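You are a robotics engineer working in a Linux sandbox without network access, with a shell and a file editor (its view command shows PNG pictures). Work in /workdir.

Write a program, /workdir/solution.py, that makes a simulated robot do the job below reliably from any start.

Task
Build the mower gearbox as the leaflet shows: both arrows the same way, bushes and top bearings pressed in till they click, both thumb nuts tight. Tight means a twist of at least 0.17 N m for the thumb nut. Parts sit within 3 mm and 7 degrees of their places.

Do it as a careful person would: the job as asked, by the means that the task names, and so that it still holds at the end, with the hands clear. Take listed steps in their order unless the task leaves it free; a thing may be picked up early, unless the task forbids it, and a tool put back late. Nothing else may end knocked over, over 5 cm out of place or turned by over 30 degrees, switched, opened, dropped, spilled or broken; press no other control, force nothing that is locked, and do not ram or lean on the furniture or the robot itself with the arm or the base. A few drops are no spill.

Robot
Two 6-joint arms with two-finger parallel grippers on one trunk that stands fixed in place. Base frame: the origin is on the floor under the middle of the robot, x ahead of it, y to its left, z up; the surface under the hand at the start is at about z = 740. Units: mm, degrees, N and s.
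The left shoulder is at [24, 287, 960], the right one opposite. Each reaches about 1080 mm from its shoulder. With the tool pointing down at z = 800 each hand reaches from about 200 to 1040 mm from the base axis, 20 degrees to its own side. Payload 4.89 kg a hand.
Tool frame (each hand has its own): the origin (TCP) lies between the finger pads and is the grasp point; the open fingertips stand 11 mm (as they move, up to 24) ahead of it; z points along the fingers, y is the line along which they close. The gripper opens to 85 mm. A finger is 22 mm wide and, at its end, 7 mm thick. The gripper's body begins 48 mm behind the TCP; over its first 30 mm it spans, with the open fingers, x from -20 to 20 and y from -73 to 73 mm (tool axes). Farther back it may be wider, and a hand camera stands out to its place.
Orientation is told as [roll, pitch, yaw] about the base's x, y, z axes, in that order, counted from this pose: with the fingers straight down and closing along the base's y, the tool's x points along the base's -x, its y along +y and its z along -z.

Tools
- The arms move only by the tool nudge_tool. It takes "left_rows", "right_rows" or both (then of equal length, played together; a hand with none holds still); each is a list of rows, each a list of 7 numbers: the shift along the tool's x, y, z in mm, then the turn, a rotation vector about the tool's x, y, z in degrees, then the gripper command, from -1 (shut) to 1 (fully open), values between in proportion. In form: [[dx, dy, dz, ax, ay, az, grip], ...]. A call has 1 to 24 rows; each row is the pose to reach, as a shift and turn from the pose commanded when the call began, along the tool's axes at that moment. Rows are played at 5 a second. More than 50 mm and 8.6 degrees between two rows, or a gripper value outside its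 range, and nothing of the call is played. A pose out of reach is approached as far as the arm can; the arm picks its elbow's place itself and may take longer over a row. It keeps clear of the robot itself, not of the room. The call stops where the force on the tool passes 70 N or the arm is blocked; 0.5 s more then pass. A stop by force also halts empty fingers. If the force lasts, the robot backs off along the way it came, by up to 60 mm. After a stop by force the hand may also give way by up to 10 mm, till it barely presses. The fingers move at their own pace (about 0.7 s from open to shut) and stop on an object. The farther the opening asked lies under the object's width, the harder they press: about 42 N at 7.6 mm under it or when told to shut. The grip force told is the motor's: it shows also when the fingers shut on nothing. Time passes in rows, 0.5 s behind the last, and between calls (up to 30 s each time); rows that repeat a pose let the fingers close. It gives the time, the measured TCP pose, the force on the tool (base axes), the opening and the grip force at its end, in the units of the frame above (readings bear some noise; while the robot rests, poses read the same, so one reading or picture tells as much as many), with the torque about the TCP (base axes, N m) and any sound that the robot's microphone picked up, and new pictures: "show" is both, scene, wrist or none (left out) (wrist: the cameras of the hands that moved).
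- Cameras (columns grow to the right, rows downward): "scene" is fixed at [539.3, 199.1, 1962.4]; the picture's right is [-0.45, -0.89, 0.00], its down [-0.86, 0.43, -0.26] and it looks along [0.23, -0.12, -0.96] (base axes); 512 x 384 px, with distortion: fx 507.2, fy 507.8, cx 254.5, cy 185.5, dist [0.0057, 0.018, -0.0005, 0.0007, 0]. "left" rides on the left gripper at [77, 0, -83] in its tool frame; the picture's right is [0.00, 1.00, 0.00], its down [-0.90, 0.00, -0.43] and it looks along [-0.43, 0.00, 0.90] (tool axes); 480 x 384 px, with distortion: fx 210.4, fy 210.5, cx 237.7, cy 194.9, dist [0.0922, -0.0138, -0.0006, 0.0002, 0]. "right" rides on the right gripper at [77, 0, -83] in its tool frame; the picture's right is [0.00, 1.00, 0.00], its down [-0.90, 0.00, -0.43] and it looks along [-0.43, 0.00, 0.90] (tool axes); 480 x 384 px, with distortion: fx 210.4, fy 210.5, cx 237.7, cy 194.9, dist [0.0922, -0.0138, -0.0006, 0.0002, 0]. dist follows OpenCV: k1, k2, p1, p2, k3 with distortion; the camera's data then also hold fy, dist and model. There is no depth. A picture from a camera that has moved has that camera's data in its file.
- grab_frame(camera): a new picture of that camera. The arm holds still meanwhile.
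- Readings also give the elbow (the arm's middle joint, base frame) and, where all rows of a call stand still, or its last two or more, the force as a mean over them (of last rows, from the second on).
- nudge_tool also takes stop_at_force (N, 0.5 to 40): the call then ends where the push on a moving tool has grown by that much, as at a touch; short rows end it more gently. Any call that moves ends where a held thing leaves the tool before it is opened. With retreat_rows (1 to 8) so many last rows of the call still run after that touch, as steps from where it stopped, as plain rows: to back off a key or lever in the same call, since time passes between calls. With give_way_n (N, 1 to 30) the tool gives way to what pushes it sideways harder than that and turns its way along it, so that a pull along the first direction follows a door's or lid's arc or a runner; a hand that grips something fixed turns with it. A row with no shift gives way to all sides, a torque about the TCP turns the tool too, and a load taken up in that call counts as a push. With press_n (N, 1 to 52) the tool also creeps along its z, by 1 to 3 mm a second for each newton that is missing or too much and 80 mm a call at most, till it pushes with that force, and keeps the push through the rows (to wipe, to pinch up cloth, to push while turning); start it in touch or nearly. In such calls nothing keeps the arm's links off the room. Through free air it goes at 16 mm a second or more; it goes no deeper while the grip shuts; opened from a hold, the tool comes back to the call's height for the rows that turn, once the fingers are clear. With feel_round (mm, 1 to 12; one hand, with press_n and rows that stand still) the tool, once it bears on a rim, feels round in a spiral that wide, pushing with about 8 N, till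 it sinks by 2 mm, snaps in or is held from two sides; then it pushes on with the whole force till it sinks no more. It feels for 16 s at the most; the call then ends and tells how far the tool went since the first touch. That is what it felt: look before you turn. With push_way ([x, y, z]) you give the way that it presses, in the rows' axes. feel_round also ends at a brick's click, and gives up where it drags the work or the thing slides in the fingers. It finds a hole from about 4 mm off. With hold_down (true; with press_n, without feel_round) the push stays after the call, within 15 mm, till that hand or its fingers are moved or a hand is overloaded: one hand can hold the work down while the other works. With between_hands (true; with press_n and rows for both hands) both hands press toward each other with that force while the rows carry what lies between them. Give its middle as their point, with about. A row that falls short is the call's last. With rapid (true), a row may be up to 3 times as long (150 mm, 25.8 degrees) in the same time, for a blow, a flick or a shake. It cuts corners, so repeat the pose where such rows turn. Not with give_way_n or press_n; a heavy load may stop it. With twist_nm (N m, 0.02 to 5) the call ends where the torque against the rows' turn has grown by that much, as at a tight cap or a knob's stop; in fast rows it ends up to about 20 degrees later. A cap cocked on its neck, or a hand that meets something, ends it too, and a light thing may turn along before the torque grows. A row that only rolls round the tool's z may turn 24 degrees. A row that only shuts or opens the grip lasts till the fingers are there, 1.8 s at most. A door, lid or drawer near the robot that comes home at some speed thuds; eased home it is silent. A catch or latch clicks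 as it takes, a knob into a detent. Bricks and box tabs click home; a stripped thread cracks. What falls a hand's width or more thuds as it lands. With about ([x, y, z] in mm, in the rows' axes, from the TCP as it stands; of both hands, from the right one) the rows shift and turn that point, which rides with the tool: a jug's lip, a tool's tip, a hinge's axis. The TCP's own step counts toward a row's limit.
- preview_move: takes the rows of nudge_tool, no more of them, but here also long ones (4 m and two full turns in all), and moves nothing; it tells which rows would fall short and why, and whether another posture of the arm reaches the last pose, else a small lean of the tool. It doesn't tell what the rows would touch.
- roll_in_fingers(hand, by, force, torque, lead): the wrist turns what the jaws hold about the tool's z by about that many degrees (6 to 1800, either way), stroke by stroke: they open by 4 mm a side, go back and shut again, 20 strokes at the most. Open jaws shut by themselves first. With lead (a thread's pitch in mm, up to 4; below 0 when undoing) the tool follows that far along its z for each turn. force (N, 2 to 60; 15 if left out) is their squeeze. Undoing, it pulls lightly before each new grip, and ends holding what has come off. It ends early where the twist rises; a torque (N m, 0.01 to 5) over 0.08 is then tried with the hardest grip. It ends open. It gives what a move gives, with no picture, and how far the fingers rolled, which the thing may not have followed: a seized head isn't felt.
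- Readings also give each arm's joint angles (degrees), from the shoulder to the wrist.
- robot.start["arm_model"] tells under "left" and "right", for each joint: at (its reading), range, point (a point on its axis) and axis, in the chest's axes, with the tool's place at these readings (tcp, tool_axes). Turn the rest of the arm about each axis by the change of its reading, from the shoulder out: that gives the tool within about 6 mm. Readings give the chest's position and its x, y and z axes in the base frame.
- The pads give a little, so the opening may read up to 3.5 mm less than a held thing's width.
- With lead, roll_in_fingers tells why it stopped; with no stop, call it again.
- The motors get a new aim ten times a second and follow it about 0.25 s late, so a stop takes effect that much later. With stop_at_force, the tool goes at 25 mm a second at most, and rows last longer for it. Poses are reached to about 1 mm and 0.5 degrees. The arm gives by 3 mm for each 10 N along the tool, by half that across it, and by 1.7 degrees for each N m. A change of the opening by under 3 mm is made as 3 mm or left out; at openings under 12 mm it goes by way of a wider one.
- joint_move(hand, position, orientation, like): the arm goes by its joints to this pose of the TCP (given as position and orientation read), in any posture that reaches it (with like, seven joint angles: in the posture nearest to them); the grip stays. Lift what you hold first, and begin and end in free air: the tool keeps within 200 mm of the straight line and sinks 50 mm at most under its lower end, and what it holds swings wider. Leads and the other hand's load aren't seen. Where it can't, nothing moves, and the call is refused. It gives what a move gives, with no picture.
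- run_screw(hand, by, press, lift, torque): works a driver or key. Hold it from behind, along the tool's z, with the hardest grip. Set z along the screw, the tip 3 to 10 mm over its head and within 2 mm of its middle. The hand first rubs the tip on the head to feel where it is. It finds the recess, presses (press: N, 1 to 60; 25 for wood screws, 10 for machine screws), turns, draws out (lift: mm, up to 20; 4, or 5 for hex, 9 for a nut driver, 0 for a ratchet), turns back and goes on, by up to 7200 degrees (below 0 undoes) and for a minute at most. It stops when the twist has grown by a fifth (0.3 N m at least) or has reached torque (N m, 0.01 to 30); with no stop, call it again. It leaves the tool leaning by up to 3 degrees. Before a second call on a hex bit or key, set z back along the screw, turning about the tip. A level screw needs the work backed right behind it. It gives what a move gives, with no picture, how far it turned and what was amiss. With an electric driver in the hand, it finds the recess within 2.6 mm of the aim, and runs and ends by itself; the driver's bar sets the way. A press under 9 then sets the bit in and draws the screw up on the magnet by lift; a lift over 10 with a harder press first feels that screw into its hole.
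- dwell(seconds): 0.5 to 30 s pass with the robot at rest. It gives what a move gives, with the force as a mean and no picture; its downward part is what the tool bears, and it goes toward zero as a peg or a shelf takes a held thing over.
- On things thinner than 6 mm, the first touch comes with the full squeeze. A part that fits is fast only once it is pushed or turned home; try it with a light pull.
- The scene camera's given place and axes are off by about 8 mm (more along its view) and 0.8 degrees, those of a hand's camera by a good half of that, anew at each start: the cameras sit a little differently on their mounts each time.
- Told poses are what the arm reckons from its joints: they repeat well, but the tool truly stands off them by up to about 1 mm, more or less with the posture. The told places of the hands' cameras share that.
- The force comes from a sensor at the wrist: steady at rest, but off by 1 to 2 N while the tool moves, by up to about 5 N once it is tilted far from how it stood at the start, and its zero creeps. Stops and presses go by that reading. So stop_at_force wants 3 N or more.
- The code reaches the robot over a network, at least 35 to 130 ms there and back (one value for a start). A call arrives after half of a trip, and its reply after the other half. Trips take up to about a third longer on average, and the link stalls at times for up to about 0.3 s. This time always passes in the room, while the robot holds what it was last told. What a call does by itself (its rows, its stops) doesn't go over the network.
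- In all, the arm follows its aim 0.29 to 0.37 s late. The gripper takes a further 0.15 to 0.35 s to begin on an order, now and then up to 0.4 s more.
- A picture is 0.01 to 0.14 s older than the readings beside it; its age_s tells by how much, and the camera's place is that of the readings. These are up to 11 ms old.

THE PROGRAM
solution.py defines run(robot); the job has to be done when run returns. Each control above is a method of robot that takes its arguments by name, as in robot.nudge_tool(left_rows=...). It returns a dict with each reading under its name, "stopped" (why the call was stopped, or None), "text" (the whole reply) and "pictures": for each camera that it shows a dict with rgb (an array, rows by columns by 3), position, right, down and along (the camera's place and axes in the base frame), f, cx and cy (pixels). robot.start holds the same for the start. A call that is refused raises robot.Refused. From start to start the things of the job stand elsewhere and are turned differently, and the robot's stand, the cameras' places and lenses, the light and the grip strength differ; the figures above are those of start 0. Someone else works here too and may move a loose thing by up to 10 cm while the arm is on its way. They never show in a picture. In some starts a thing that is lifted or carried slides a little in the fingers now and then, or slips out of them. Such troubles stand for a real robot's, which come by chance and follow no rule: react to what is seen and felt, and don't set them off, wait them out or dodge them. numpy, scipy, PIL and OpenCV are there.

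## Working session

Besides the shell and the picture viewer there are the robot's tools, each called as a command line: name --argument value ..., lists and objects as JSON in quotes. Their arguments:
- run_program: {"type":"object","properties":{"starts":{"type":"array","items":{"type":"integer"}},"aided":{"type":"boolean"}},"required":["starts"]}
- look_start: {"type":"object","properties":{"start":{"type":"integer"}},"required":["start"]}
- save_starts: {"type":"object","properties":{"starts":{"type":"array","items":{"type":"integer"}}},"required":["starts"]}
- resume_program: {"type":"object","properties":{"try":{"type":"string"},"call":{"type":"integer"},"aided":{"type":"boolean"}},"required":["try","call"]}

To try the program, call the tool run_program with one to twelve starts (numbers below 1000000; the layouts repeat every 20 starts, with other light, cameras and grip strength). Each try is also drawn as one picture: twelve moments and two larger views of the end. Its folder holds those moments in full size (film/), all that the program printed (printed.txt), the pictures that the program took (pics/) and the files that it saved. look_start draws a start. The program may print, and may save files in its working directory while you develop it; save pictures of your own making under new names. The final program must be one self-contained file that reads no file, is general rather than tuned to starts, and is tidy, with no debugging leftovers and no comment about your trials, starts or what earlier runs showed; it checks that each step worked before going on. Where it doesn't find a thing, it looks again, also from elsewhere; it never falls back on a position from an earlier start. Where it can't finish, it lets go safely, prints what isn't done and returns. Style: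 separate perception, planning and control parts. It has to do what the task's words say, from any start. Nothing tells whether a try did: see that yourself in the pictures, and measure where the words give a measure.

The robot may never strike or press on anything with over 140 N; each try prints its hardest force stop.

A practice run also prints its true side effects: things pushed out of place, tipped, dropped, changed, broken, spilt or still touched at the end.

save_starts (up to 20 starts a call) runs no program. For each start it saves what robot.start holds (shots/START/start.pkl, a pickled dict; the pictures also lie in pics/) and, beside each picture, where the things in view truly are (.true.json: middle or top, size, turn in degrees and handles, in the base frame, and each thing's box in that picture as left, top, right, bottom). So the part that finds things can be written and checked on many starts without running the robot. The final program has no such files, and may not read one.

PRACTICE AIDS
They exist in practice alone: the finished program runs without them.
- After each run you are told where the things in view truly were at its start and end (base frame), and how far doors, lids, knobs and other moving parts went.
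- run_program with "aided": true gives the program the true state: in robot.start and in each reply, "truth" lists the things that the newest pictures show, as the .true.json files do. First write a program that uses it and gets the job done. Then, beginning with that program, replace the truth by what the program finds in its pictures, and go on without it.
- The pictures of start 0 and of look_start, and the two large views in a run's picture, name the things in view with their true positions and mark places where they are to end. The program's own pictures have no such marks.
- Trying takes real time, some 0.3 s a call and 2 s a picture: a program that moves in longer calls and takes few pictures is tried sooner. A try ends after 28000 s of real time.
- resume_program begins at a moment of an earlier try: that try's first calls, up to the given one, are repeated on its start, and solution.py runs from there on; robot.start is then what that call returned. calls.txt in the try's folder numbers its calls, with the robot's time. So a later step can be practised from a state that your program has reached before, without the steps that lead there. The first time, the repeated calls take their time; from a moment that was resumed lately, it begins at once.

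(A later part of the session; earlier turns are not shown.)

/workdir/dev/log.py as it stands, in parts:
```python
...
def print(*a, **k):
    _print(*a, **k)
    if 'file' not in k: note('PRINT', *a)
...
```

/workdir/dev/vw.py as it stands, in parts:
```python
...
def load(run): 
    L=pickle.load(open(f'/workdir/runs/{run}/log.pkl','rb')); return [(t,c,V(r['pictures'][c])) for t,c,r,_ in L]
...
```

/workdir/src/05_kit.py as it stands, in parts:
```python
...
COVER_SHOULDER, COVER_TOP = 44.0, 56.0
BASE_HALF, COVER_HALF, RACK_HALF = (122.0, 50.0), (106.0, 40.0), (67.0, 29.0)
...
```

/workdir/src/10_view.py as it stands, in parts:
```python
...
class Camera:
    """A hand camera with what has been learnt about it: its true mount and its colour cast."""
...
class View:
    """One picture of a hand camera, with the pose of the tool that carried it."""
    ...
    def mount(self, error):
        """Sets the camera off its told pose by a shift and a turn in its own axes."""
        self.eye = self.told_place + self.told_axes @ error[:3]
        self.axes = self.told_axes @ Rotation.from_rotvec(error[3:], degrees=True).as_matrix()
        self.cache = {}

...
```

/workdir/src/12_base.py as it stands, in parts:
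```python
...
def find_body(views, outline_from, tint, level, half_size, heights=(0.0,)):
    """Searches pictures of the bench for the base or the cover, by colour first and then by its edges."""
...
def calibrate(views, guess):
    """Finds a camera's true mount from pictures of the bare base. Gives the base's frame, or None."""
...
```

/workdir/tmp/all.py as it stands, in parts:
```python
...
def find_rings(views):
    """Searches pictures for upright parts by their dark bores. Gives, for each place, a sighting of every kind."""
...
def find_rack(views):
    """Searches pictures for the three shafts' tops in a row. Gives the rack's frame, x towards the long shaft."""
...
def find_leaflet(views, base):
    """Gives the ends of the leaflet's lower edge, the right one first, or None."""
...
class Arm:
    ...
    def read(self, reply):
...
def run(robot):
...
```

```bash
cd /workdir && cut -c1-330 runs/021_start5/notes.txt | head -70; echo ------; cut -c1-300 runs/021_start6/notes.txt | head -130
```

```text
[0 0] STEP finding the parts cpu 1
[70 98] calibrated Frame(place=array([820.47,  -7.15, 739.88]), yaw=-0.6308137261478829) [ 3.23  1.45  7.51  0.   -0.15 -0.12]
[91 133] calibrated Frame(place=array([820.23,  -7.74, 740.61]), yaw=-0.5326129712138273) [-1.25 -2.33 -7.74  0.12 -0.41  0.36]
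[91 133]   body [ 827.86 -322.34  741.19] 92.42 moved [  1.06 -15.33   1.19] 0.42 0.75 215
[91 133]   body [ 827.9  -322.12  740.66] 272.42 moved [ 0.69 -3.13  0.66] 0.42 0.95 273
[91 133]   body [ 828.07 -321.97  741.05] 92.39 moved [  1.28 -14.96   1.05] 0.39 0.74 213
[91 133]   body [ 828.11 -322.17  740.63] 272.39 moved [ 0.9  -3.18  0.63] 0.39 0.99 284
[91 133]   noted 44 missing [] cover Frame(place=array([ 828.11, -322.17,  740.63]), yaw=272.3854166227316) rack None leaflet (array([1067., -310.,  740.]), array([1043.,  104.,  740.])) [('top bearing', [917.0, -377.0]), ('top bearing', [929.0, -254.0]), ('top bearing', [724.0, -329.0]), ('pulley', [746.0, -539.0]), ('large gea
[140 212]   noted 24 missing [] cover Frame(place=array([ 828.11, -322.17,  740.63]), yaw=272.3854166227316) rack Frame(place=array([919.93, 150.18, 740.  ]), yaw=89.71734812308236) leaflet (array([1067., -310.,  740.]), array([1043.,  104.,  740.])) [('top bearing', [917.0, -377.0]), ('top bearing', [929.0, -254.0]), ('top bear
[140 212] STEP bringing the base within reach cpu 165
[142 246]   body [820.82  -7.38 740.39] -0.68 moved [0.59 0.36 0.51] -0.15 0.85 148
[148 262]   slid left [-70.  10.   0.] along -6.0 tilt 0 Frame(place=array([751.3 ,   2.63, 739.88]), yaw=-0.6827857389710329)
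[150 264]   body [756.93   3.62 740.08] -0.69 moved [5.63 0.99 0.2 ] -0.01 0.89 153
[150 264] STEP putting in a bush cpu 166
[153 269]   locate bush [745.24  95.39 739.88] moved [ 1.   -0.46  0.  ] 0.56 31
[157 279]   picked left bush yaw -180 tilt 0 w 20.8 [ 0.1 -0.4 -0.6]
[159 281]    truth in hand bronze bush [ 0.62  0.   -0.08] tilt 0
[159 281]   body [756.89   3.88 740.06] -0.63 moved [-0.04  0.25  0.18] 0.06 0.71 147
[161 288]   lowered 9.2 end 7.999999999999999 yaw 179 F [0.1 0.2 2.5] w 20.8
[163 291] STEP pressing in a bush cpu 167
[168 301]   bears 0.64 F [-0.3  0.3  0.9] w 13.9
[170 305]    !! left nudge_tool [800.7, 2.8, 789.7] [-6.9, 3.5, 32.5] 12.0 ['snap']  heard: snap
[170 305]   pressed True 25.42 F [-6.9  3.5 32.5] w 12.0
[173 311] STEP putting in a bush cpu 167
[176 315]   locate bush [ 677.51 -244.58  739.88] moved [0.91 0.63 0.  ] 0.6 33
[180 325]   picked left bush yaw -174 tilt 0 w 20.8 [ 0.2  0.4 -0.4]
[182 329]    truth in hand bronze bush [ 0.17 -0.56 -0.08] tilt 1
[182 329]   body [756.68   4.41 739.8 ] -0.72 moved [-0.21  0.54 -0.09] -0.09 0.78 197
[185 336]   lowered 18.0 end 7.999999999999999 yaw -1 F [-0.1  0.3  0.4] w 20.8
[186 340]    !! left nudge_tool [756.3, 3.3, 783.5] [0.4, 0.0, 1.6] 20.8 [] stopped in row 2 (left hand): it sank and bears again, or is held from two sides; the commanded pose is now the measured one stopped in row 2 (left hand): it sank and bears again, or is held from two sides; the commanded pose is now the measured one
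[188 343]   lowered 9.4 end 7.999999999999999 yaw -1 F [-0.3  0.1  0.5] w 20.8
[190 346] STEP pressing in a bush cpu 168
[195 356]   bears 0.74 F [-0.1  0.1  0.7] w 13.9
[197 361]    !! left nudge_tool [756.6, 3.4, 789.8] [-9.8, 2.7, 32.8] 12.0 ['snap']  heard: snap
[197 361]   pressed True 25.52 F [-9.8  2.7 32.8] w 12.0
[200 366] STEP putting in a bush cpu 168
[203 371]   locate bush [895.01 274.3  739.88] moved [0.81 0.86 0.  ] 0.47 26
[207 381]    !! left nudge_tool [894.6, 274.7, 808.3] [0.5, -0.1, 0.2] 0.0 [] stopped in row 6 (left hand): the held thing left the tool; the commanded pose is now the measured one stopped in row 6 (left hand): the held thing left the tool; the commanded pose is now the measured one
[208 382]   picked left bush yaw 29 tilt 0 w 0.0 [ 0.7 -0.5  0.1]
[209 385] PRINT putting in a bush: a part has slipped out of the fingers
[212 390]   noted 1 missing ['bush'] cover Frame(place=array([ 828.11, -322.17,  740.63]), yaw=272.3854166227316) rack Frame(place=array([919.93, 150.18, 740.  ]), yaw=89.71734812308236) leaflet (array([1067., -310.,  740.]), array([1043.,  104.,  740.])) [('top bearing', [917.0, -377.0]), ('top bearing', [929.0, -254.0]), ('top
[214 394]   noted 1 missing [] cover Frame(place=array([ 828.11, -322.17,  740.63]), yaw=272.3854166227316) rack Frame(place=array([919.93, 150.18, 740.  ]), yaw=89.71734812308236) leaflet (array([1067., -310.,  740.]), array([1043.,  104.,  740.])) [('top bearing', [917.0, -377.0]), ('top bearing', [929.0, -254.0]), ('top beari
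[217 400]   locate bush [899.56 267.79 739.88] moved [-0.73  1.86  0.  ] 0.27 15
[217 400] PRINT putting in a bush: the bush is not where it was
[220 406]   noted 1 missing ['bush'] cover Frame(place=array([ 828.11, -322.17,  740.63]), yaw=272.3854166227316) rack Frame(place=array([919.93, 150.18, 740.  ]), yaw=89.71734812308236) leaflet (array([1067., -310.,  740.]), array([1043.,  104.,  740.])) [('top bearing', [917.0, -377.0]), ('top bearing', [929.0, -254.0]), ('top
[222 410]   noted 1 missing ['bush'] cover Frame(place=array([ 828.11, -322.17,  740.63]), yaw=272.3854166227316) rack Frame(place=array([919.93, 150.18, 740.  ]), yaw=89.71734812308236) leaflet (array([1067., -310.,  740.]), array([1043.,  104.,  740.])) [('top bearing', [917.0, -377.0]), ('top bearing', [929.0, -254.0]), ('top
[224 414]   noted 1 missing [] cover Frame(place=array([ 828.11, -322.17,  740.63]), yaw=272.3854166227316) rack Frame(place=array([919.93, 150.18, 740.  ]), yaw=89.71734812308236) leaflet (array([1067., -310.,  740.]), array([1043.,  104.,  740.])) [('top bearing', [917.0, -377.0]), ('top bearing', [929.0, -254.0]), ('top beari
[227 419]   locate bush [898.85 269.08 739.88] moved [-0.81  3.33  0.  ] 0.25 14
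[227 419] PRINT putting in a bush: the bush is not where it was
[230 426]   noted 1 missing ['bush'] cover Frame(place=array([ 828.11, -322.17,  740.63]), yaw=272.3854166227316) rack Frame(place=array([919.93, 150.18, 740.  ]), yaw=89.71734812308236) leaflet (array([1067., -310.,  740.]), array([1043.,  104.,  740.])) [('top bearing', [917.0, -377.0]), ('top bearing', [929.0, -254.0]), ('top
[232 429]   noted 1 missing ['bush'] cover Frame(place=array([ 828.11, -322.17,  740.63]), yaw=272.3854166227316) rack Frame(place=array([919.93, 150.18, 740.  ]), yaw=89.71734812308236) leaflet (array([1067., -310.,  740.]), array([1043.,  104.,  740.])) [('top bearing', [917.0, -377.0]), ('top bearing', [929.0, -254.0]), ('top
[234 434]   noted 1 missing [] cover Frame(place=array([ 828.11, -322.17,  740.63]), yaw=272.3854166227316) rack Frame(place=array([919.93, 150.18, 740.  ]), yaw=89.71734812308236) leaflet (array([1067., -310.,  740.]), array([1043.,  104.,  740.])) [('top bearing', [917.0, -377.0]), ('top bearing', [929.0, -254.0]), ('top beari
[237 438]   locate bush [898.74 267.72 739.88] moved [-0.8   1.37  0.  ] 0.33 18
[237 438] PRINT putting in a bush: the bush is not where it was
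[240 445]   noted 1 missing ['bush'] cover Frame(place=array([ 828.11, -322.17,  740.63]), yaw=272.3854166227316) rack Frame(place=array([919.93, 150.18, 740.  ]), yaw=89.71734812308236) leaflet (array([1067., -310.,  740.]), array([1043.,  104.,  740.])) [('top bearing', [917.0, -377.0]), ('top bearing', [929.0, -254.0]), ('top
[242 449]   noted 1 missing [] cover Frame(place=array([ 828.11, -322.17,  740.63]), yaw=272.3854166227316) rack Frame(place=array([919.93, 150.18, 740.  ]), yaw=89.71734812308236) leaflet (array([1067., -310.,  740.]), array([1043.,  104.,  740.])) [('top bearing', [917.0, -377.0]), ('top bearing', [929.0, -254.0]), ('top beari
[245 454]   locate bush [899.19 266.72 739.88] moved [-1.08 -0.12  0.  ] 0.18 10
[245 454] PRINT putting in a bush: the bush is not where it was
[248 458]   noted 1 missing ['bush'] cover Frame(place=array([ 828.11, -322.17,  740.63]), yaw=272.3854166227316) rack Frame(place=array([919.93, 150.18, 740.  ]), yaw=89.71734812308236) leaflet (array([1067., -310.,  740.]), array([1043.,  104.,  740.])) [('top bearing', [917.0, -377.0]), ('top bearing', [929.0, -254.0]), ('top
[250 462]   noted 1 missing ['bush'] cover Frame(place=array([ 828.11, -322.17,  740.63]), yaw=272.3854166227316) rack Frame(place=array([919.93, 150.18, 740.  ]), yaw=89.71734812308236) leaflet (array([1067., -310.,  740.]), array([1043.,  104.,  740.])) [('top bearing', [917.0, -377.0]), ('top bearing', [929.0, -254.0]), ('top
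[252 466]   noted 1 missing [] cover Frame(place=array([ 828.11, -322.17,  740.63]), yaw=272.3854166227316) rack Frame(place=array([919.93, 150.18, 740.  ]), yaw=89.71734812308236) leaflet (array([1067., -310.,  740.]), array([1043.,  104.,  740.])) [('top bearing', [917.0, -377.0]), ('top bearing', [929.0, -254.0]), ('top beari
[255 471]   locate bush [898.83 268.34 739.88] moved [-1.    1.88  0.  ] 0.35 19
[255 471] PRINT putting in a bush: the bush is not where it was
[258 478]   noted 1 missing ['bush'] cover Frame(place=array([ 828.11, -322.17,  740.63]), yaw=272.3854166227316) rack Frame(place=array([919.93, 150.18, 740.  ]), yaw=89.71734812308236) leaflet (array([1067., -310.,  740.]), array([1043.,  104.,  740.])) [('top bearing', [917.0, -377.0]), ('top bearing', [929.0, -254.0]), ('top
[260 481]   noted 1 missing ['bush'] cover Frame(place=array([ 828.11, -322.17,  740.63]), yaw=272.3854166227316) rack Frame(place=array([919.93, 150.18, 740.  ]), yaw=89.71734812308236) leaflet (array([1067., -310.,  740.]), array([1043.,  104.,  740.])) [('top bearing', [917.0, -377.0]), ('top bearing', [929.0, -254.0]), ('top
[262 486]   noted 1 missing [] cover Frame(place=array([ 828.11, -322.17,  740.63]), yaw=272.3854166227316) rack Frame(place=array([919.93, 150.18, 740.  ]), yaw=89.71734812308236) leaflet (array([1067., -310.,  740.]), array([1043.,  104.,  740.])) [('top bearing', [917.0, -377.0]), ('top bearing', [929.0, -254.0]), ('top beari
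[265 490]   locate bush [899.18 268.38 739.88] moved [-0.25  2.42  0.  ] 0.33 18
[265 490] PRINT putting in a bush: the bush is not where it was
[268 497]   noted 1 missing ['bush'] cover Frame(place=array([ 828.11, -322.17,  740.63]), yaw=272.3854166227316) rack Frame(place=array([919.93, 150.18, 740.  ]), yaw=89.71734812308236) leaflet (array([1067., -310.,  740.]), array([1043.,  104.,  740.])) [('top bearing', [917.0, -377.0]), ('top bearing', [929.0, -254.0]), ('top
[270 501]   noted 1 missing [] cover Frame(place=array([ 828.11, -322.17,  740.63]), yaw=272.3854166227316) rack Frame(place=array([919.93, 150.18, 740.  ]), yaw=89.71734812308236) leaflet (array([1067., -310.,  740.]), array([1043.,  104.,  740.])) [('top bearing', [917.0, -377.0]), ('top bearing', [929.0, -254.0]), ('top beari
------
[0 0] STEP finding the parts cpu 0
[70 96] calibrated Frame(place=array([837.2 , -47.06, 739.59]), yaw=101.34334372753106) [-2.55  2.98  0.9  -0.24  0.04  0.1 ]
[91 131] calibrated Frame(place=array([836.74, -45.7 , 740.33]), yaw=101.43750630526594) [ 0.63 -2.16  7.05 -0.14 -0.16 -0.23]
[91 131]   body [ 935.42 -340.54  740.75] 114.92 moved [ 5.67 -9.1   0.75] 2.92 0.75 212
[91 131]   body [ 935.38 -340.37  740.2 ] 294.97 moved [1.13 2.19 0.2 ] 2.97 0.95 266
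[91 131]   body [ 935.95 -340.74  740.42] 115.07 moved [ 6.19 -9.3   0.42] 3.07 0.64 122
[91 131]   body [ 935.89 -341.03  739.87] 294.98 moved [ 1.64  1.53 -0.13] 2.98 0.91 184
[91 131]   noted 44 missing [] cover Frame(place=array([ 935.38, -340.37,  740.2 ]), yaw=294.9732718369732) rack Frame(place=array([935.74, 166.32, 740.  ]), yaw=62.17590361574674) leaflet (array([1085., -139.,  740.]), array([1052.,  236.,  740.])) [('long shaft', [954.0, 202.0]), ('short shaft', [
[91 131] STEP bringing the base within reach cpu 105
[94 135]   locate pulley [691.59 -53.9  740.33] moved [0.37 0.69 0.  ] 0.99 102
[98 145]   picked right pulley yaw 169 tilt 0 w 21.3 [ 0.   0.  -1.4]
[101 151]   lowered -0.0 end -1.5 yaw 161 F [0.  0.4 0.4] w 21.3
[103 154]   set down [645.   -54.   740.33]
[106 164]   body [837.17 -47.03 739.47] 101.32 moved [ 0.43 -1.32 -0.12] -0.12 0.94 200
[112 180]   slid left [-90.  30.   0.] along -6.0 tilt 0 Frame(place=array([747.42, -17.52, 739.59]), yaw=101.31726027124832)
[114 183]   body [748.62 -22.   739.55] 101.39 moved [ 1.2  -4.49 -0.04] 0.08 0.94 187
[114 183] STEP putting in a bush cpu 107
[117 187]   locate bush [621.13  85.37 739.59] moved [ 0.67 -0.15  0.  ] 0.55 30
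[121 197]   picked left bush yaw 101 tilt 0 w 21.3 [-0.5  0.4 -1. ]
[123 201]    truth in hand bronze bush [-0.53 -0.37  0.31] tilt 1
[123 201]   body [748.77 -22.27 739.31] 101.36 moved [ 0.14 -0.27 -0.28] -0.04 0.83 172
[126 208]   lowered 16.6 end 7.999999999999999 yaw 281 F [-1.1  4.4 -1.1] w 21.3
[127 226]    !! left nudge_tool [737.8, 23.0, 783.2] [-5.2, 1.7, 8.0] 21.3 []  
[128 228]   lowered 8.8 end 7.999999999999999 yaw 281 F [-5.5  4.3  9.7] w 21.3
[130 231] STEP pressing in a bush cpu 108
[135 240]   bears 1.23 F [-0.5  0.6  0.7] w 14.1
[136 242]    !! left nudge_tool [740.2, 19.8, 790.1] [-5.2, 2.9, 21.6] 14.4 ['snap']  heard: snap
[136 242]   pressed True 26.14 F [-5.2  2.9 21.6] w 14.4
[139 247] STEP putting in a bush cpu 108
[142 251]   locate bush [734.26 221.48 739.59] moved [0.76 0.43 0.  ] 0.62 34
[146 260]   picked left bush yaw -80 tilt 0 w 21.7 [-0.4 -0.3 -0.6]
[148 263]    truth in hand bronze bush [-2.12  0.41  0.71] tilt 2
[148 263]   body [746.67 -20.46 739.77] 101.93 moved [-2.1   1.81  0.18] 0.57 0.9 211
[150 270]   lowered 9.2 end 7.999999999999999 yaw 281 F [-0.2 -0.3  2.1] w 21.7
[152 273] STEP pressing in a bush cpu 109
[157 282]   bears 1.33 F [0.2 0.4 1. ] w 13.7
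[158 285]    !! left nudge_tool [747.2, -20.3, 790.1] [-6.0, 3.2, 22.7] 14.1 ['snap']  heard: snap
[158 285]   pressed True 26.13 F [-6.   3.2 22.7] w 14.1
[161 289] STEP putting in a bush cpu 109
[164 299]   locate bush [ 982.98 -113.11  740.33] moved [-0.16 -0.21  0.  ] 0.65 36
[167 305] PRINT putting in a bush: the fingers met something on their way down
[169 308]   locate bush [ 982.9  -112.85  740.33] moved [-0.08  0.26  0.  ] 0.75 41
[173 317]   picked right bush yaw -125 tilt -19 w 22.0 [ 0.  -0.1 -0.9]
[175 321]    truth in hand bronze bush [ 0.05  0.16 -0.41] tilt 1
[175 321]   body [745.75 -18.97 740.29] 102.06 moved [-0.91  1.5  -0.04] 0.12 0.77 227
[177 327]   lowered 9.1 end 7.999999999999999 yaw 102 F [1.1 1.1 1. ] w 22.0
[179 330] STEP pressing in a bush cpu 110
[184 340]   bears 0.59 F [0.2 0.  0.8] w 13.7
[185 342]    !! right nudge_tool [755.7, -61.5, 789.9] [-3.0, -2.2, 20.9] 14.4 ['snap']  heard: snap
[185 342]   pressed True 25.19 F [-3.  -2.2 20.9] w 14.4
[188 347] STEP putting in a dowel cpu 110
[193 359]   locate dowel [806.41 218.16 739.59] moved [0.23 0.29 0.  ] 0.57 23
[197 368]   picked left dowel yaw -5 tilt 0 w 11.6 [ 0.2 -0.6 -0.9]
[199 372]    truth in hand hollow dowel [1.24 0.46 1.01] tilt 1
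[199 372]   body [746.63 -20.5  740.35] 101.92 moved [ 0.88 -1.54  0.76] -0.14 0.77 143
[202 383]   lowered 6.8 end 5.8 yaw 102 F [0.  0.4 1.6] w 11.6
[204 386] STEP putting in a dowel cpu 111
[208 396]   locate dowel [975.65 -45.46 740.33] moved [-0.4  0.5  0. ] 0.55 22
[212 406]   picked right dowel yaw -151 tilt -19 w 11.6 [ 0.3  0.  -0.8]
[215 412]   lowered 0.0 end -1.5 yaw -146 F [0.  0.3 0.1] w 11.6
[217 415]   set down [873.   -78.   740.33]
[219 417]   locate dowel [873.05 -77.33 740.33] moved [0.05 0.67 0.  ] 0.55 22
[223 426]   picked right dowel yaw -121 tilt 0 w 12.0 [ 0.2  0.4 -0.6]
[225 429]    truth in hand hollow dowel [0.61 0.45 0.07] tilt 1
[225 429]   body [746.31 -19.   740.9 ] 101.98 moved [-0.32  1.5   0.57] 0.06 0.81 126
[228 440]   lowered 7.1 end 5.8 yaw 282 F [0.3 0.2 2.9] w 12.0
[230 443] STEP putting in a long shaft cpu 112
[233 452]   locate long shaft [954.52 201.55 745.59] moved [ 0.11 -0.14  0.  ] 0.4 16
[233 452] PRINT putting in a long shaft: the long shaft is not where it was
[236 458]   noted 1 missing [] cover Frame(place=array([ 935.38, -340.37,  740.2 ]), yaw=294.9732718369732) rack Frame(place=array([935.74, 166.32, 740.  ]), yaw=62.17590361574674) leaflet (array([1085., -139.,  740.]), array([1052.,  236.,  740.])) [('short shaft', [936.0, 166.0]), ('short shaft', 
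[238 464]   noted 1 missing [] cover Frame(place=array([ 935.38, -340.37,  740.2 ]), yaw=294.9732718369732) rack Frame(place=array([935.74, 166.32, 740.  ]), yaw=62.17590361574674) leaflet (array([1085., -139.,  740.]), array([1052.,  236.,  740.])) [('short shaft', [936.0, 166.0]), ('short shaft', 
[240 468]   noted 1 missing [] cover Frame(place=array([ 935.38, -340.37,  740.2 ]), yaw=294.9732718369732) rack Frame(place=array([935.74, 166.32, 740.  ]), yaw=62.17590361574674) leaflet (array([1085., -139.,  740.]), array([1052.,  236.,  740.])) [('short shaft', [936.0, 166.0]), ('short shaft', 
[291 551]   noted 24 missing [] cover Frame(place=array([ 935.38, -340.37,  740.2 ]), yaw=294.9732718369732) rack Frame(place=array([935.74, 166.32, 740.  ]), yaw=62.17590361574674) leaflet (array([1085., -139.,  740.]), array([1052.,  236.,  740.])) [('short shaft', [936.0, 166.0]), ('short shaft',
[341 645]   noted 24 missing [] cover Frame(place=array([ 935.38, -340.37,  740.2 ]), yaw=294.9732718369732) rack Frame(place=array([935.74, 166.32, 740.  ]), yaw=62.17590361574674) leaflet (array([1085., -139.,  740.]), array([1052.,  236.,  740.])) [('short shaft', [936.0, 166.0]), ('short shaft',
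[341 645] PRINT Stopped at putting in a long shaft, because the long shaft cannot be found. Not done: putting in a long shaft; putting in a short shaft; putting in a short shaft; putting in a spacer; putting in a large gear; putting in a double gear; putting in a small gear; checking the large gear;
[342 660] PRINT clock 660.2 cpu 139
```

```bash
cd /workdir && cat dev/per.py dev/mock.py; cat runs/021_start4/printed.txt | tail -5; cat runs/021_start4/calls.txt | sed -n 125,140p
```

```text
import glob,pickle,time,json,sys
src=''.join(open(f).read() for f in sorted(glob.glob('/workdir/src/*.py')))
exec(compile(src,'/workdir/tmp/all.py','exec')); open('/workdir/tmp/all.py','w').write(src)
np.set_printoptions(suppress=True, precision=2, linewidth=200)
def load(run):
    L=pickle.load(open(f'/workdir/runs/{run}/log.pkl','rb')); cams={'left':Camera(),'right':Camera()}; out=[]
    for t,c,r,last in L:
        if c=='scene': continue
        R=Rotation.from_euler('xyz',last[c+'_orientation'],degrees=True).as_matrix()@TOOL_DOWN
        v=View(r['pictures'][c],cams[c],np.array(last[c+'_position']),R,last[c+'_grip_width']); v.tag=t; v.side=c; v.truth=r.get('truth'); out.append(v)
    return out,cams
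def draw(v,outlines,f=2,box=None,mask=False):
    im=v.rgb[:,:,::-1].copy()
    if mask: im[v.clear<.5]=im[v.clear<.5]*0.6+np.array([100,0,0])
    im=cv2.resize(im,None,fx=f,fy=f,interpolation=cv2.INTER_CUBIC)
    for o in outlines:
        for u in v.project(o.points): cv2.circle(im,tuple(np.round((u+.5)*f*16-8).astype(int).tolist()),12,(0,255,0),-1,cv2.LINE_AA,4)
    if box is not None:
        c,r=box; c=v.project(np.array(c,float)); im=cv2.getRectSubPix(im,(int(2*r*f),int(2*r*f)),tuple((c*f).tolist()))
    return im
def sheet(ims,n,path='/workdir/tmp/a.png'):
    ims=list(ims); ims+=[ims[0]*0]*(-len(ims)%n); cv2.imwrite(path,np.vstack([np.hstack(ims[i:i+n]) for i in range(0,len(ims),n)]))
STARTS='21 22 23 24 25 26 29 30 32 33 36 39'.split()
def loadcal(s):
    vs,cams=load('020_start'+str(s)); c=pickle.load(open(f'/workdir/tmp/cal/{s}.pkl','rb'))
    for h in cams: cams[h].error,cams[h].wood=c[h][:2]
    for v in vs: v.mount(v.camera.error)
    th={}
    for v in vs:
        for t in (v.truth or []): th[(t['name'],tuple(t['centre']))]=t
    for f in glob.glob(f'/workdir/shots/{int(s)%20}/pics/*.true.json'):
        for t in json.load(open(f))['things']: th[(t['name'],tuple(t['centre']))]=t
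    return vs,cams,Frame(c['left'][2],c['left'][3]),list(th.values())
exec(open('/workdir/dev/per.py').read())
import traceback
NAMES={'bronze bush':BUSH,'hollow dowel':DOWEL,'gear spacer':SPACER,'large gear':LARGE_GEAR,'double gear':DOUBLE_GEAR,'small gear':SMALL_GEAR,'top bearing':BEARING,'belt pulley':PULLEY,'thumb nut':NUT}
class Robot:
    class Refused(Exception): pass
    def __init__(s,n):
        s.start=pickle.load(open(f'/workdir/shots/{n%20}/start.pkl','rb')); s.clock=0
        s.P={h:np.array(s.start[h+'_position'],float) for h in('left','right')}; s.R={h:TOOL_DOWN.copy() for h in s.P}; s.w={h:85. for h in s.P}; s.want=22
    def reply(s,stopped=None,text=''):
        r=dict(stopped=stopped,text=text,clock=s.clock)
        for h in s.P:
            r[h+'_position']=s.P[h]; r[h+'_orientation']=Rotation.from_matrix(s.R[h]@TOOL_DOWN).as_euler('xyz',degrees=True); r[h+'_wrist_force']=r[h+'_moment']=[0,0,0]; r[h+'_grip_width']=s.w[h]
        return r
    def nudge_tool(s,left_rows=None,right_rows=None,rapid=False,press_n=None,**k):
        h='left' if left_rows else 'right'; rows=np.array(left_rows or right_rows); assert len(rows)<=24
        prev=np.zeros(7); m=3 if rapid else 1
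        arm=s.job.arms[h=='right']
        for r in rows:
            assert np.linalg.norm(r[:3]-prev[:3])<=50*m,'step'
            assert np.degrees((Rotation.from_rotvec(prev[3:6],degrees=True).inv()*Rotation.from_rotvec(r[3:6],degrees=True)).magnitude())<=8.6*m,'turn'
            prev=r
        s.P[h]=s.P[h]+s.R[h]@r[:3]; s.R[h]=s.R[h]@Rotation.from_rotvec(r[3:6],degrees=True).as_matrix()
        s.w[h]=(r[6]+1)*42.5 if r[6]>-1 else s.want; s.clock+=len(rows)/5+.6
        return s.reply(text='heard: snap' if press_n else '')
    def roll_in_fingers(s,hand,**k):
        s.w[hand]=34; s.P[hand]=s.P[hand]-6.2*UP; s.clock+=160; return s.reply('the twist at the wrist rose to the torque asked for')
def stock(self):
    th={}
    for f in glob.glob(f'/workdir/shots/{N%20}/pics/*.true.json'):
        for t in json.load(open(f))['things']: th.setdefault((t['name'],round(t['centre'][0]/5),round(t['centre'][1]/5)),t)
    sc=self.scene; g=lambda n:[t for t in th.values() if t['name']==n]
    def fr(t): return Frame(np.r_[t['centre'][:2],740.]+6*heading(t['yaw']+180),t['yaw']+180)
    sc.base=fr(g('gearbox base')[0]); sc.cover=fr(g('gearbox cover')[0])
    L=np.r_[g('long shaft')[0]['centre'][:2],740.]; S=min((np.r_[t['centre'][:2],740.] for t in g('short shaft')),key=lambda p:apart(p,L))
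    sc.rack=Frame(S,np.degrees(np.arctan2(*(L-S)[1::-1])))
    sc.loose=[Part(seat.kind, sc.rack.point(RACK_PITCH * (1 - k), 0, RACK_FLOOR)) for k, seat in enumerate(SHAFT_SEATS)]
    sc.loose+=[Part(NAMES[t['name']],np.r_[t['centre'][:2],740.]) for t in th.values() if t['name'] in NAMES]
    sc.leaflet=(np.array([1085.,-200,740]),np.array([1075.,250,740]))
    rng=np.random.default_rng(N)
    for k in sc.missing():
        while True:
            p=np.array([rng.uniform(615,1000),rng.uniform(-450,200),740])
            if np.linalg.norm((sc.obstacles()-p)[:,:2],axis=1).min()>k.radius+22: break
        sc.loose.append(Part(k,p))
Scout.take_stock=stock
Arm.look=lambda s:None
Scout.confirm_part=lambda s,part,g:s.crew.go(g.arm,g.look,g.grip.opening)
def measure(s,arm,pose,o,guess,opening=None): s.crew.go(arm,pose,opening); return guess
Scout.measure=measure
EV=[]
_c=Crew.close_on
def close_on(s,arm,grip,pose,above):
    arm.robot.want=grip.width; EV.append(f'{arm.side[0]}{int(grip.width)}'+(f'/{int(pose.tilt)}' if pose.tilt else '')); _c(s,arm,grip,pose,above)
Crew.close_on=close_on
_s=Crew.set_down
def sd(s,*a): EV[-1]+='*'; _s(s,*a)
Crew.set_down=sd
_b=Crew.bear_on
Crew.bear_on=lambda s,*a:_b(s,*a)*0
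_sl=Crew.slide
def sl(s,arm,f,g,shift): r=_sl(s,arm,f,g,shift); EV[-1]+=str(shift[:2].astype(int)); return r
Crew.slide=sl
_i=Job.__init__
def init(s,robot): _i(s,robot); robot.job=s
Job.__init__=init
for N in map(int,sys.argv[1:]):
    t0=time.time(); EV.clear(); r=Robot(N); print('==',N,end=' ')
    try: run(r)
    except Exception: print(traceback.format_exc()[-700:])
    print('  ',' '.join(EV),'clock',round(r.clock),'cpu',round(time.time()-t0))
putting in a bush: the fingers did not find what they were to take
putting in a bush: the fingers did not find what they were to take
putting in a bush: the fingers did not find what they were to take
Stopped at putting in a bush, because it went wrong too often. Not done: putting in a bush; pressing in a bush; putting in a dowel; putting in a dowel; putting in a long shaft; putting in a short shaft; putting in a short shaft; putting in a spacer; putting in a large gear; putting in a double gear; putting in a small gear; checking the large gear; checking the double gear; checking the small gear; putting on the cover; putting in a thumb nut; putting in a thumb nut; putting in a top bearing; pressing in a top bearing; putting in a top bearing; pressing in a top bearing; putting in a top bearing; pressing in a top bearing; putting in a pulley.
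clock 551.6 cpu 128
125 205.0 s nudge_tool
126 205.3 s grab_frame
127 207.6 s nudge_tool
128 209.9 s nudge_tool
129 210.3 s grab_frame
130 213.0 s nudge_tool
131 215.3 s nudge_tool
132 217.3 s nudge_tool
133 219.3 s nudge_tool
134 220.4 s nudge_tool
135 223.5 s nudge_tool
136 228.0 s nudge_tool
137 229.3 s nudge_tool
138 232.9 s nudge_tool
139 233.2 s grab_frame
140 235.8 s nudge_tool
```

```bash
cd /workdir && python3 - <<'E'
import pickle, cv2, numpy as np
for s,calls in ((4,(129,188,190,192,246,253)),(5,(203,212,214,217,222,227))):
    L=pickle.load(open(f'runs/021_start{s}/log.pkl','rb'))
    ims=[]
    for e in L:
        if e['call'] in calls:
            im=cv2.imdecode(e['pic']['rgb'],1)[...,::-1].copy()
            cv2.putText(im,str(e['call']),(5,20),0,0.6,(0,0,255),2)
            ims.append(im)
            print(s,e['call'],[ (t['name'],np.round(t['centre']).tolist(),t.get('tilt'),t.get('size')) for t in (e['truth'] or []) if 'bush' in t['name']])
    print(len(ims))
    while len(ims)%3: ims.append(np.zeros_like(ims[0]))
    cv2.imwrite(f'tmp/s{s}.png',np.vstack([np.hstack(ims[i:i+3]) for i in range(0,len(ims),3)]))
print(L[-1]['truth'][0])
E
```

```text
4 129 [('bronze bush', [991.0, 310.0, 749.0], 0, [22.0, 21.0, 18.0]), ('bronze bush', [741.0, 446.0, 749.0], 0, [22.0, 21.0, 18.0]), ('bronze bush', [665.0, 75.0, 749.0], 0, [22.0, 21.0, 18.0])]
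4 188 [('bronze bush', [785.0, -56.0, 757.0], 0, [22.0, 21.0, 18.0]), ('bronze bush', [809.0, -20.0, 757.0], 0, [22.0, 21.0, 18.0]), ('bronze bush', [697.0, 58.0, 749.0], 180, [22.0, 21.0, 18.0])]
4 190 [('bronze bush', [785.0, -56.0, 757.0], 0, [22.0, 21.0, 18.0]), ('bronze bush', [809.0, -20.0, 757.0], 0, [22.0, 21.0, 18.0]), ('bronze bush', [697.0, 58.0, 749.0], 180, [22.0, 21.0, 18.0])]
4 192 [('bronze bush', [785.0, -56.0, 757.0], 0, [22.0, 21.0, 18.0]), ('bronze bush', [809.0, -20.0, 757.0], 0, [22.0, 21.0, 18.0]), ('bronze bush', [697.0, 58.0, 749.0], 180, [22.0, 21.0, 18.0])]
4 246 [('bronze bush', [785.0, -56.0, 757.0], 0, [22.0, 21.0, 18.0]), ('bronze bush', [809.0, -20.0, 757.0], 0, [22.0, 21.0, 18.0]), ('bronze bush', [697.0, 58.0, 749.0], 180, [22.0, 21.0, 18.0])]
4 253 [('bronze bush', [785.0, -56.0, 757.0], 0, [22.0, 21.0, 18.0]), ('bronze bush', [809.0, -20.0, 757.0], 0, [22.0, 21.0, 18.0]), ('bronze bush', [697.0, 58.0, 749.0], 180, [22.0, 21.0, 18.0])]
6
5 203 [('bronze bush', [757.0, 3.0, 757.0], 0, [22.0, 21.0, 18.0]), ('bronze bush', [894.0, 274.0, 749.0], 0, [22.0, 21.0, 18.0]), ('bronze bush', [800.0, 3.0, 757.0], 0, [22.0, 21.0, 18.0])]
5 212 [('bronze bush', [757.0, 3.0, 757.0], 0, [22.0, 21.0, 18.0]), ('bronze bush', [895.0, 263.0, 749.0], 70, [22.0, 21.0, 18.0]), ('bronze bush', [800.0, 3.0, 757.0], 0, [22.0, 21.0, 18.0])]
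5 214 [('bronze bush', [757.0, 3.0, 757.0], 0, [22.0, 21.0, 18.0]), ('bronze bush', [895.0, 263.0, 749.0], 70, [22.0, 21.0, 18.0]), ('bronze bush', [800.0, 3.0, 757.0], 0, [22.0, 21.0, 18.0])]
5 217 [('bronze bush', [757.0, 3.0, 757.0], 0, [22.0, 21.0, 18.0]), ('bronze bush', [895.0, 263.0, 749.0], 70, [22.0, 21.0, 18.0]), ('bronze bush', [800.0, 3.0, 757.0], 0, [22.0, 21.0, 18.0])]
5 222 [('bronze bush', [757.0, 3.0, 757.0], 0, [22.0, 21.0, 18.0]), ('bronze bush', [895.0, 263.0, 749.0], 70, [22.0, 21.0, 18.0]), ('bronze bush', [800.0, 3.0, 757.0], 0, [22.0, 21.0, 18.0])]
5 227 [('bronze bush', [757.0, 3.0, 757.0], 0, [22.0, 21.0, 18.0]), ('bronze bush', [895.0, 263.0, 749.0], 70, [22.0, 21.0, 18.0]), ('bronze bush', [800.0, 3.0, 757.0], 0, [22.0, 21.0, 18.0])]
6
{'name': 'gearbox base', 'centre': [751.0, 3.0, 783.0], 'size': [244.0, 100.0, 87.0], 'yaw': 179.0, 'tilt': 0, 'foot_top_z': [740.0, 827.0]}
```

View /workdir/tmp/s4.png

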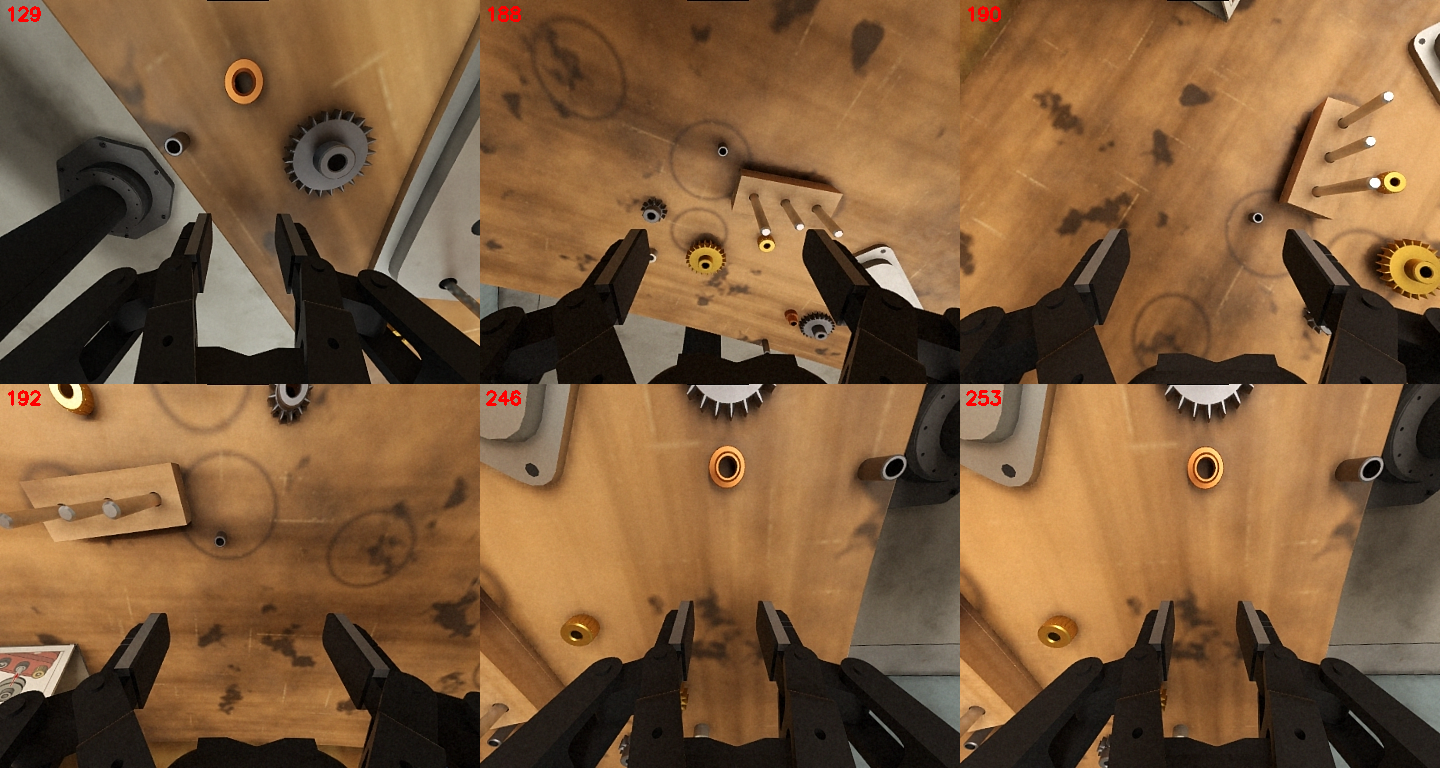

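View /workdir/tmp/s5.png

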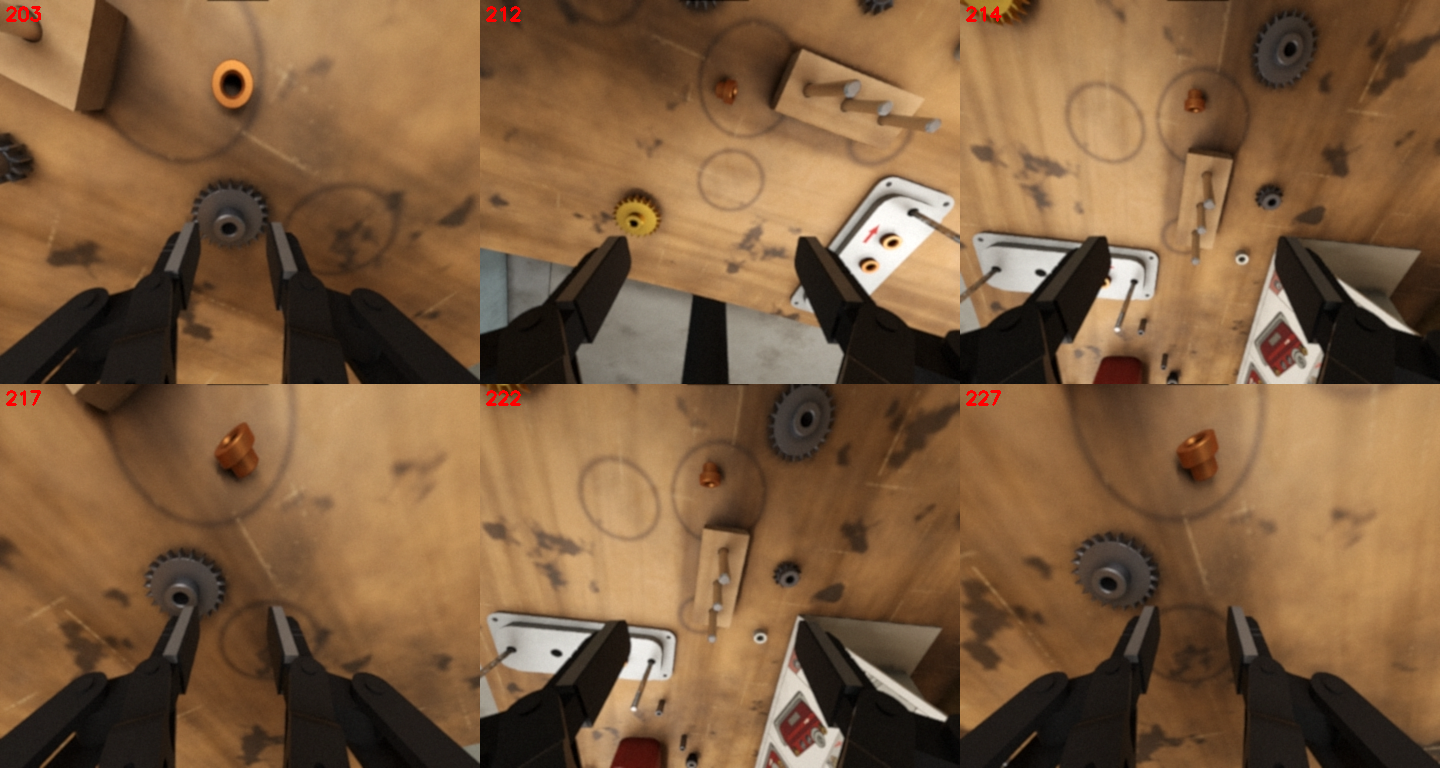

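```bash
cd /workdir && cp -r src tmp/src_021 && cat >> dev/per.py <<'E'
def load2(run):
    L=pickle.load(open(f'/workdir/runs/{run}/log.pkl','rb')); cams={'left':Camera(),'right':Camera()}; out=[]
    for e in L:
        c=cams[e['side']]; c.error,c.wood=e['error'],e['wood']
    for e in L:
        pic=dict(e['pic']); pic['rgb']=cv2.imdecode(pic['rgb'],1)
        v=View(pic,cams[e['side']],e['position'],e['axes'],e['width'])
        for k in ('call','side','truth','step','hold'): setattr(v,k,e[k])
        v.tag=e.get('tag'); out.append(v)
    return out,cams
E
cat > dev/p1.py <<'E'
exec(open('/workdir/dev/per.py').read())
import cProfile,pstats,resource
cv2.setNumThreads(1)
vs,cams=load2('021_start'+sys.argv[1]); vs=vs[:44]
for c in cams.values(): c.error=np.zeros(6)
for v in vs: v.mount(np.zeros(6))
def go():
    t=time.process_time()
    def T(n): 
        nonlocal t; print(n,round(time.process_time()-t,1),'s',resource.getrusage(0).ru_maxrss//1024,'MB'); t=time.process_time()
    base=find_body(vs[:24], base_outline, greyness, 12, BASE_HALF, (-12.0, -6.0, 0.0, 6.0, 12.0)); T('base')
    base=calibrate(vs[24:34],base); base=calibrate(vs[34:44],base); T('cal'); print(base,[c.error for c in cams.values()])
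    for v in vs: v.mount(v.camera.error)
    print(find_leaflet(vs,base)); T('leaflet')
    print(find_body(vs, cover_outline, redness, COVER_SHOULDER, COVER_HALF)); T('cover')
    print(find_rack(vs)); T('rack')
    print(len(find_rings(vs))); T('rings')
cProfile.run('go()','/tmp/prof'); pstats.Stats('/tmp/prof').sort_stats('tottime').print_stats(12)
E
OMP_NUM_THREADS=1 python3 dev/p1.py 5 | cut -c1-170; python3 - <<'E'
import pickle,numpy as np
s=pickle.load(open('/workdir/shots/0/start.pkl','rb'))
m=s['arm_model']['left']
for k,v in m.items(): print(k,np.round(np.array(v,float),1).tolist())
E
```

```text
base 1.7 s 250 MB
cal 6.4 s 325 MB
Frame(place=array([820.23,  -7.74, 740.61]), yaw=np.float64(-0.5326129712138273)) [array([ 3.23,  1.45,  7.51,  0.  , -0.15, -0.12]), array([-1.25, -2.33, -7.74,  0.12, -
(array([1067., -310.,  740.]), array([1043.,  104.,  740.]))
leaflet 0.4 s 325 MB
Frame(place=array([ 828.11, -322.17,  740.63]), yaw=np.float64(272.3854166227316))
cover 0.9 s 325 MB
None
rack 32.6 s 479 MB
15
rings 21.1 s 559 MB
Tue Dec 29 01:53:04 2026    /tmp/prof

         27381634 function calls (27364542 primitive calls) in 63.493 seconds

   Ordered by: internal time
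   List reduced from 468 to 12 due to restriction <12>

   ncalls  tottime  percall  cumtime  percall filename:lineno(function)
    16395   14.301    0.001   14.407    0.001 /workdir/tmp/all.py:234(hues)
   266975   11.003    0.000   14.168    0.000 /workdir/tmp/all.py:204(project)
      882    6.879    0.008    6.879    0.008 {filter2D}
   327842    3.759    0.000    3.759    0.000 {method 'reduce' of 'numpy.ufunc' objects}
   223445    2.215    0.000    2.215    0.000 {remap}
    16321    1.492    0.000   11.578    0.001 /workdir/tmp/all.py:317(match)
   864500    0.890    0.000    0.891    0.000 {built-in method numpy.array}
   178729    0.864    0.000    1.711    0.000 /workdir/tmp/all.py:327(level_grid)
   223445    0.850    0.000    5.118    0.000 /workdir/tmp/all.py:221(sample)


at [15.1, 6.9, 0.0, 96.1, 103.0, 90.0, 15.2]
range [[-170.0, 170.0], [-95.0, 112.0], [0.0, 0.0], [2.0, 164.0], [-66.0, 273.0], [-170.0, 170.0], [-175.0, 175.0]]
point [[60.0, 420.0, 0.0], [24.0, 286.8, 0.0], [24.0, 286.8, 0.0], [107.7, 399.8, 421.9], [476.4, 300.1, 333.6], [443.2, 177.5, 333.6], [539.8, 151.4, 233.6]]
axis [[0.0, 0.0, -1.0], [0.3, 1.0, 0.0], [0.0, 0.0, 0.0], [0.3, 1.0, 0.0], [-0.3, -1.0, 0.0], [1.0, -0.3, -0.0], [0.0, 0.0, 1.0]]
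slides [0.0, 0.0, 0.0, 0.0, 0.0, 0.0, 0.0]
tcp [539.7, 151.4, 91.5]
tool_axes [[-1.0, -0.0, 0.0], [-0.0, 1.0, -0.0], [-0.0, -0.0, -1.0]]
```

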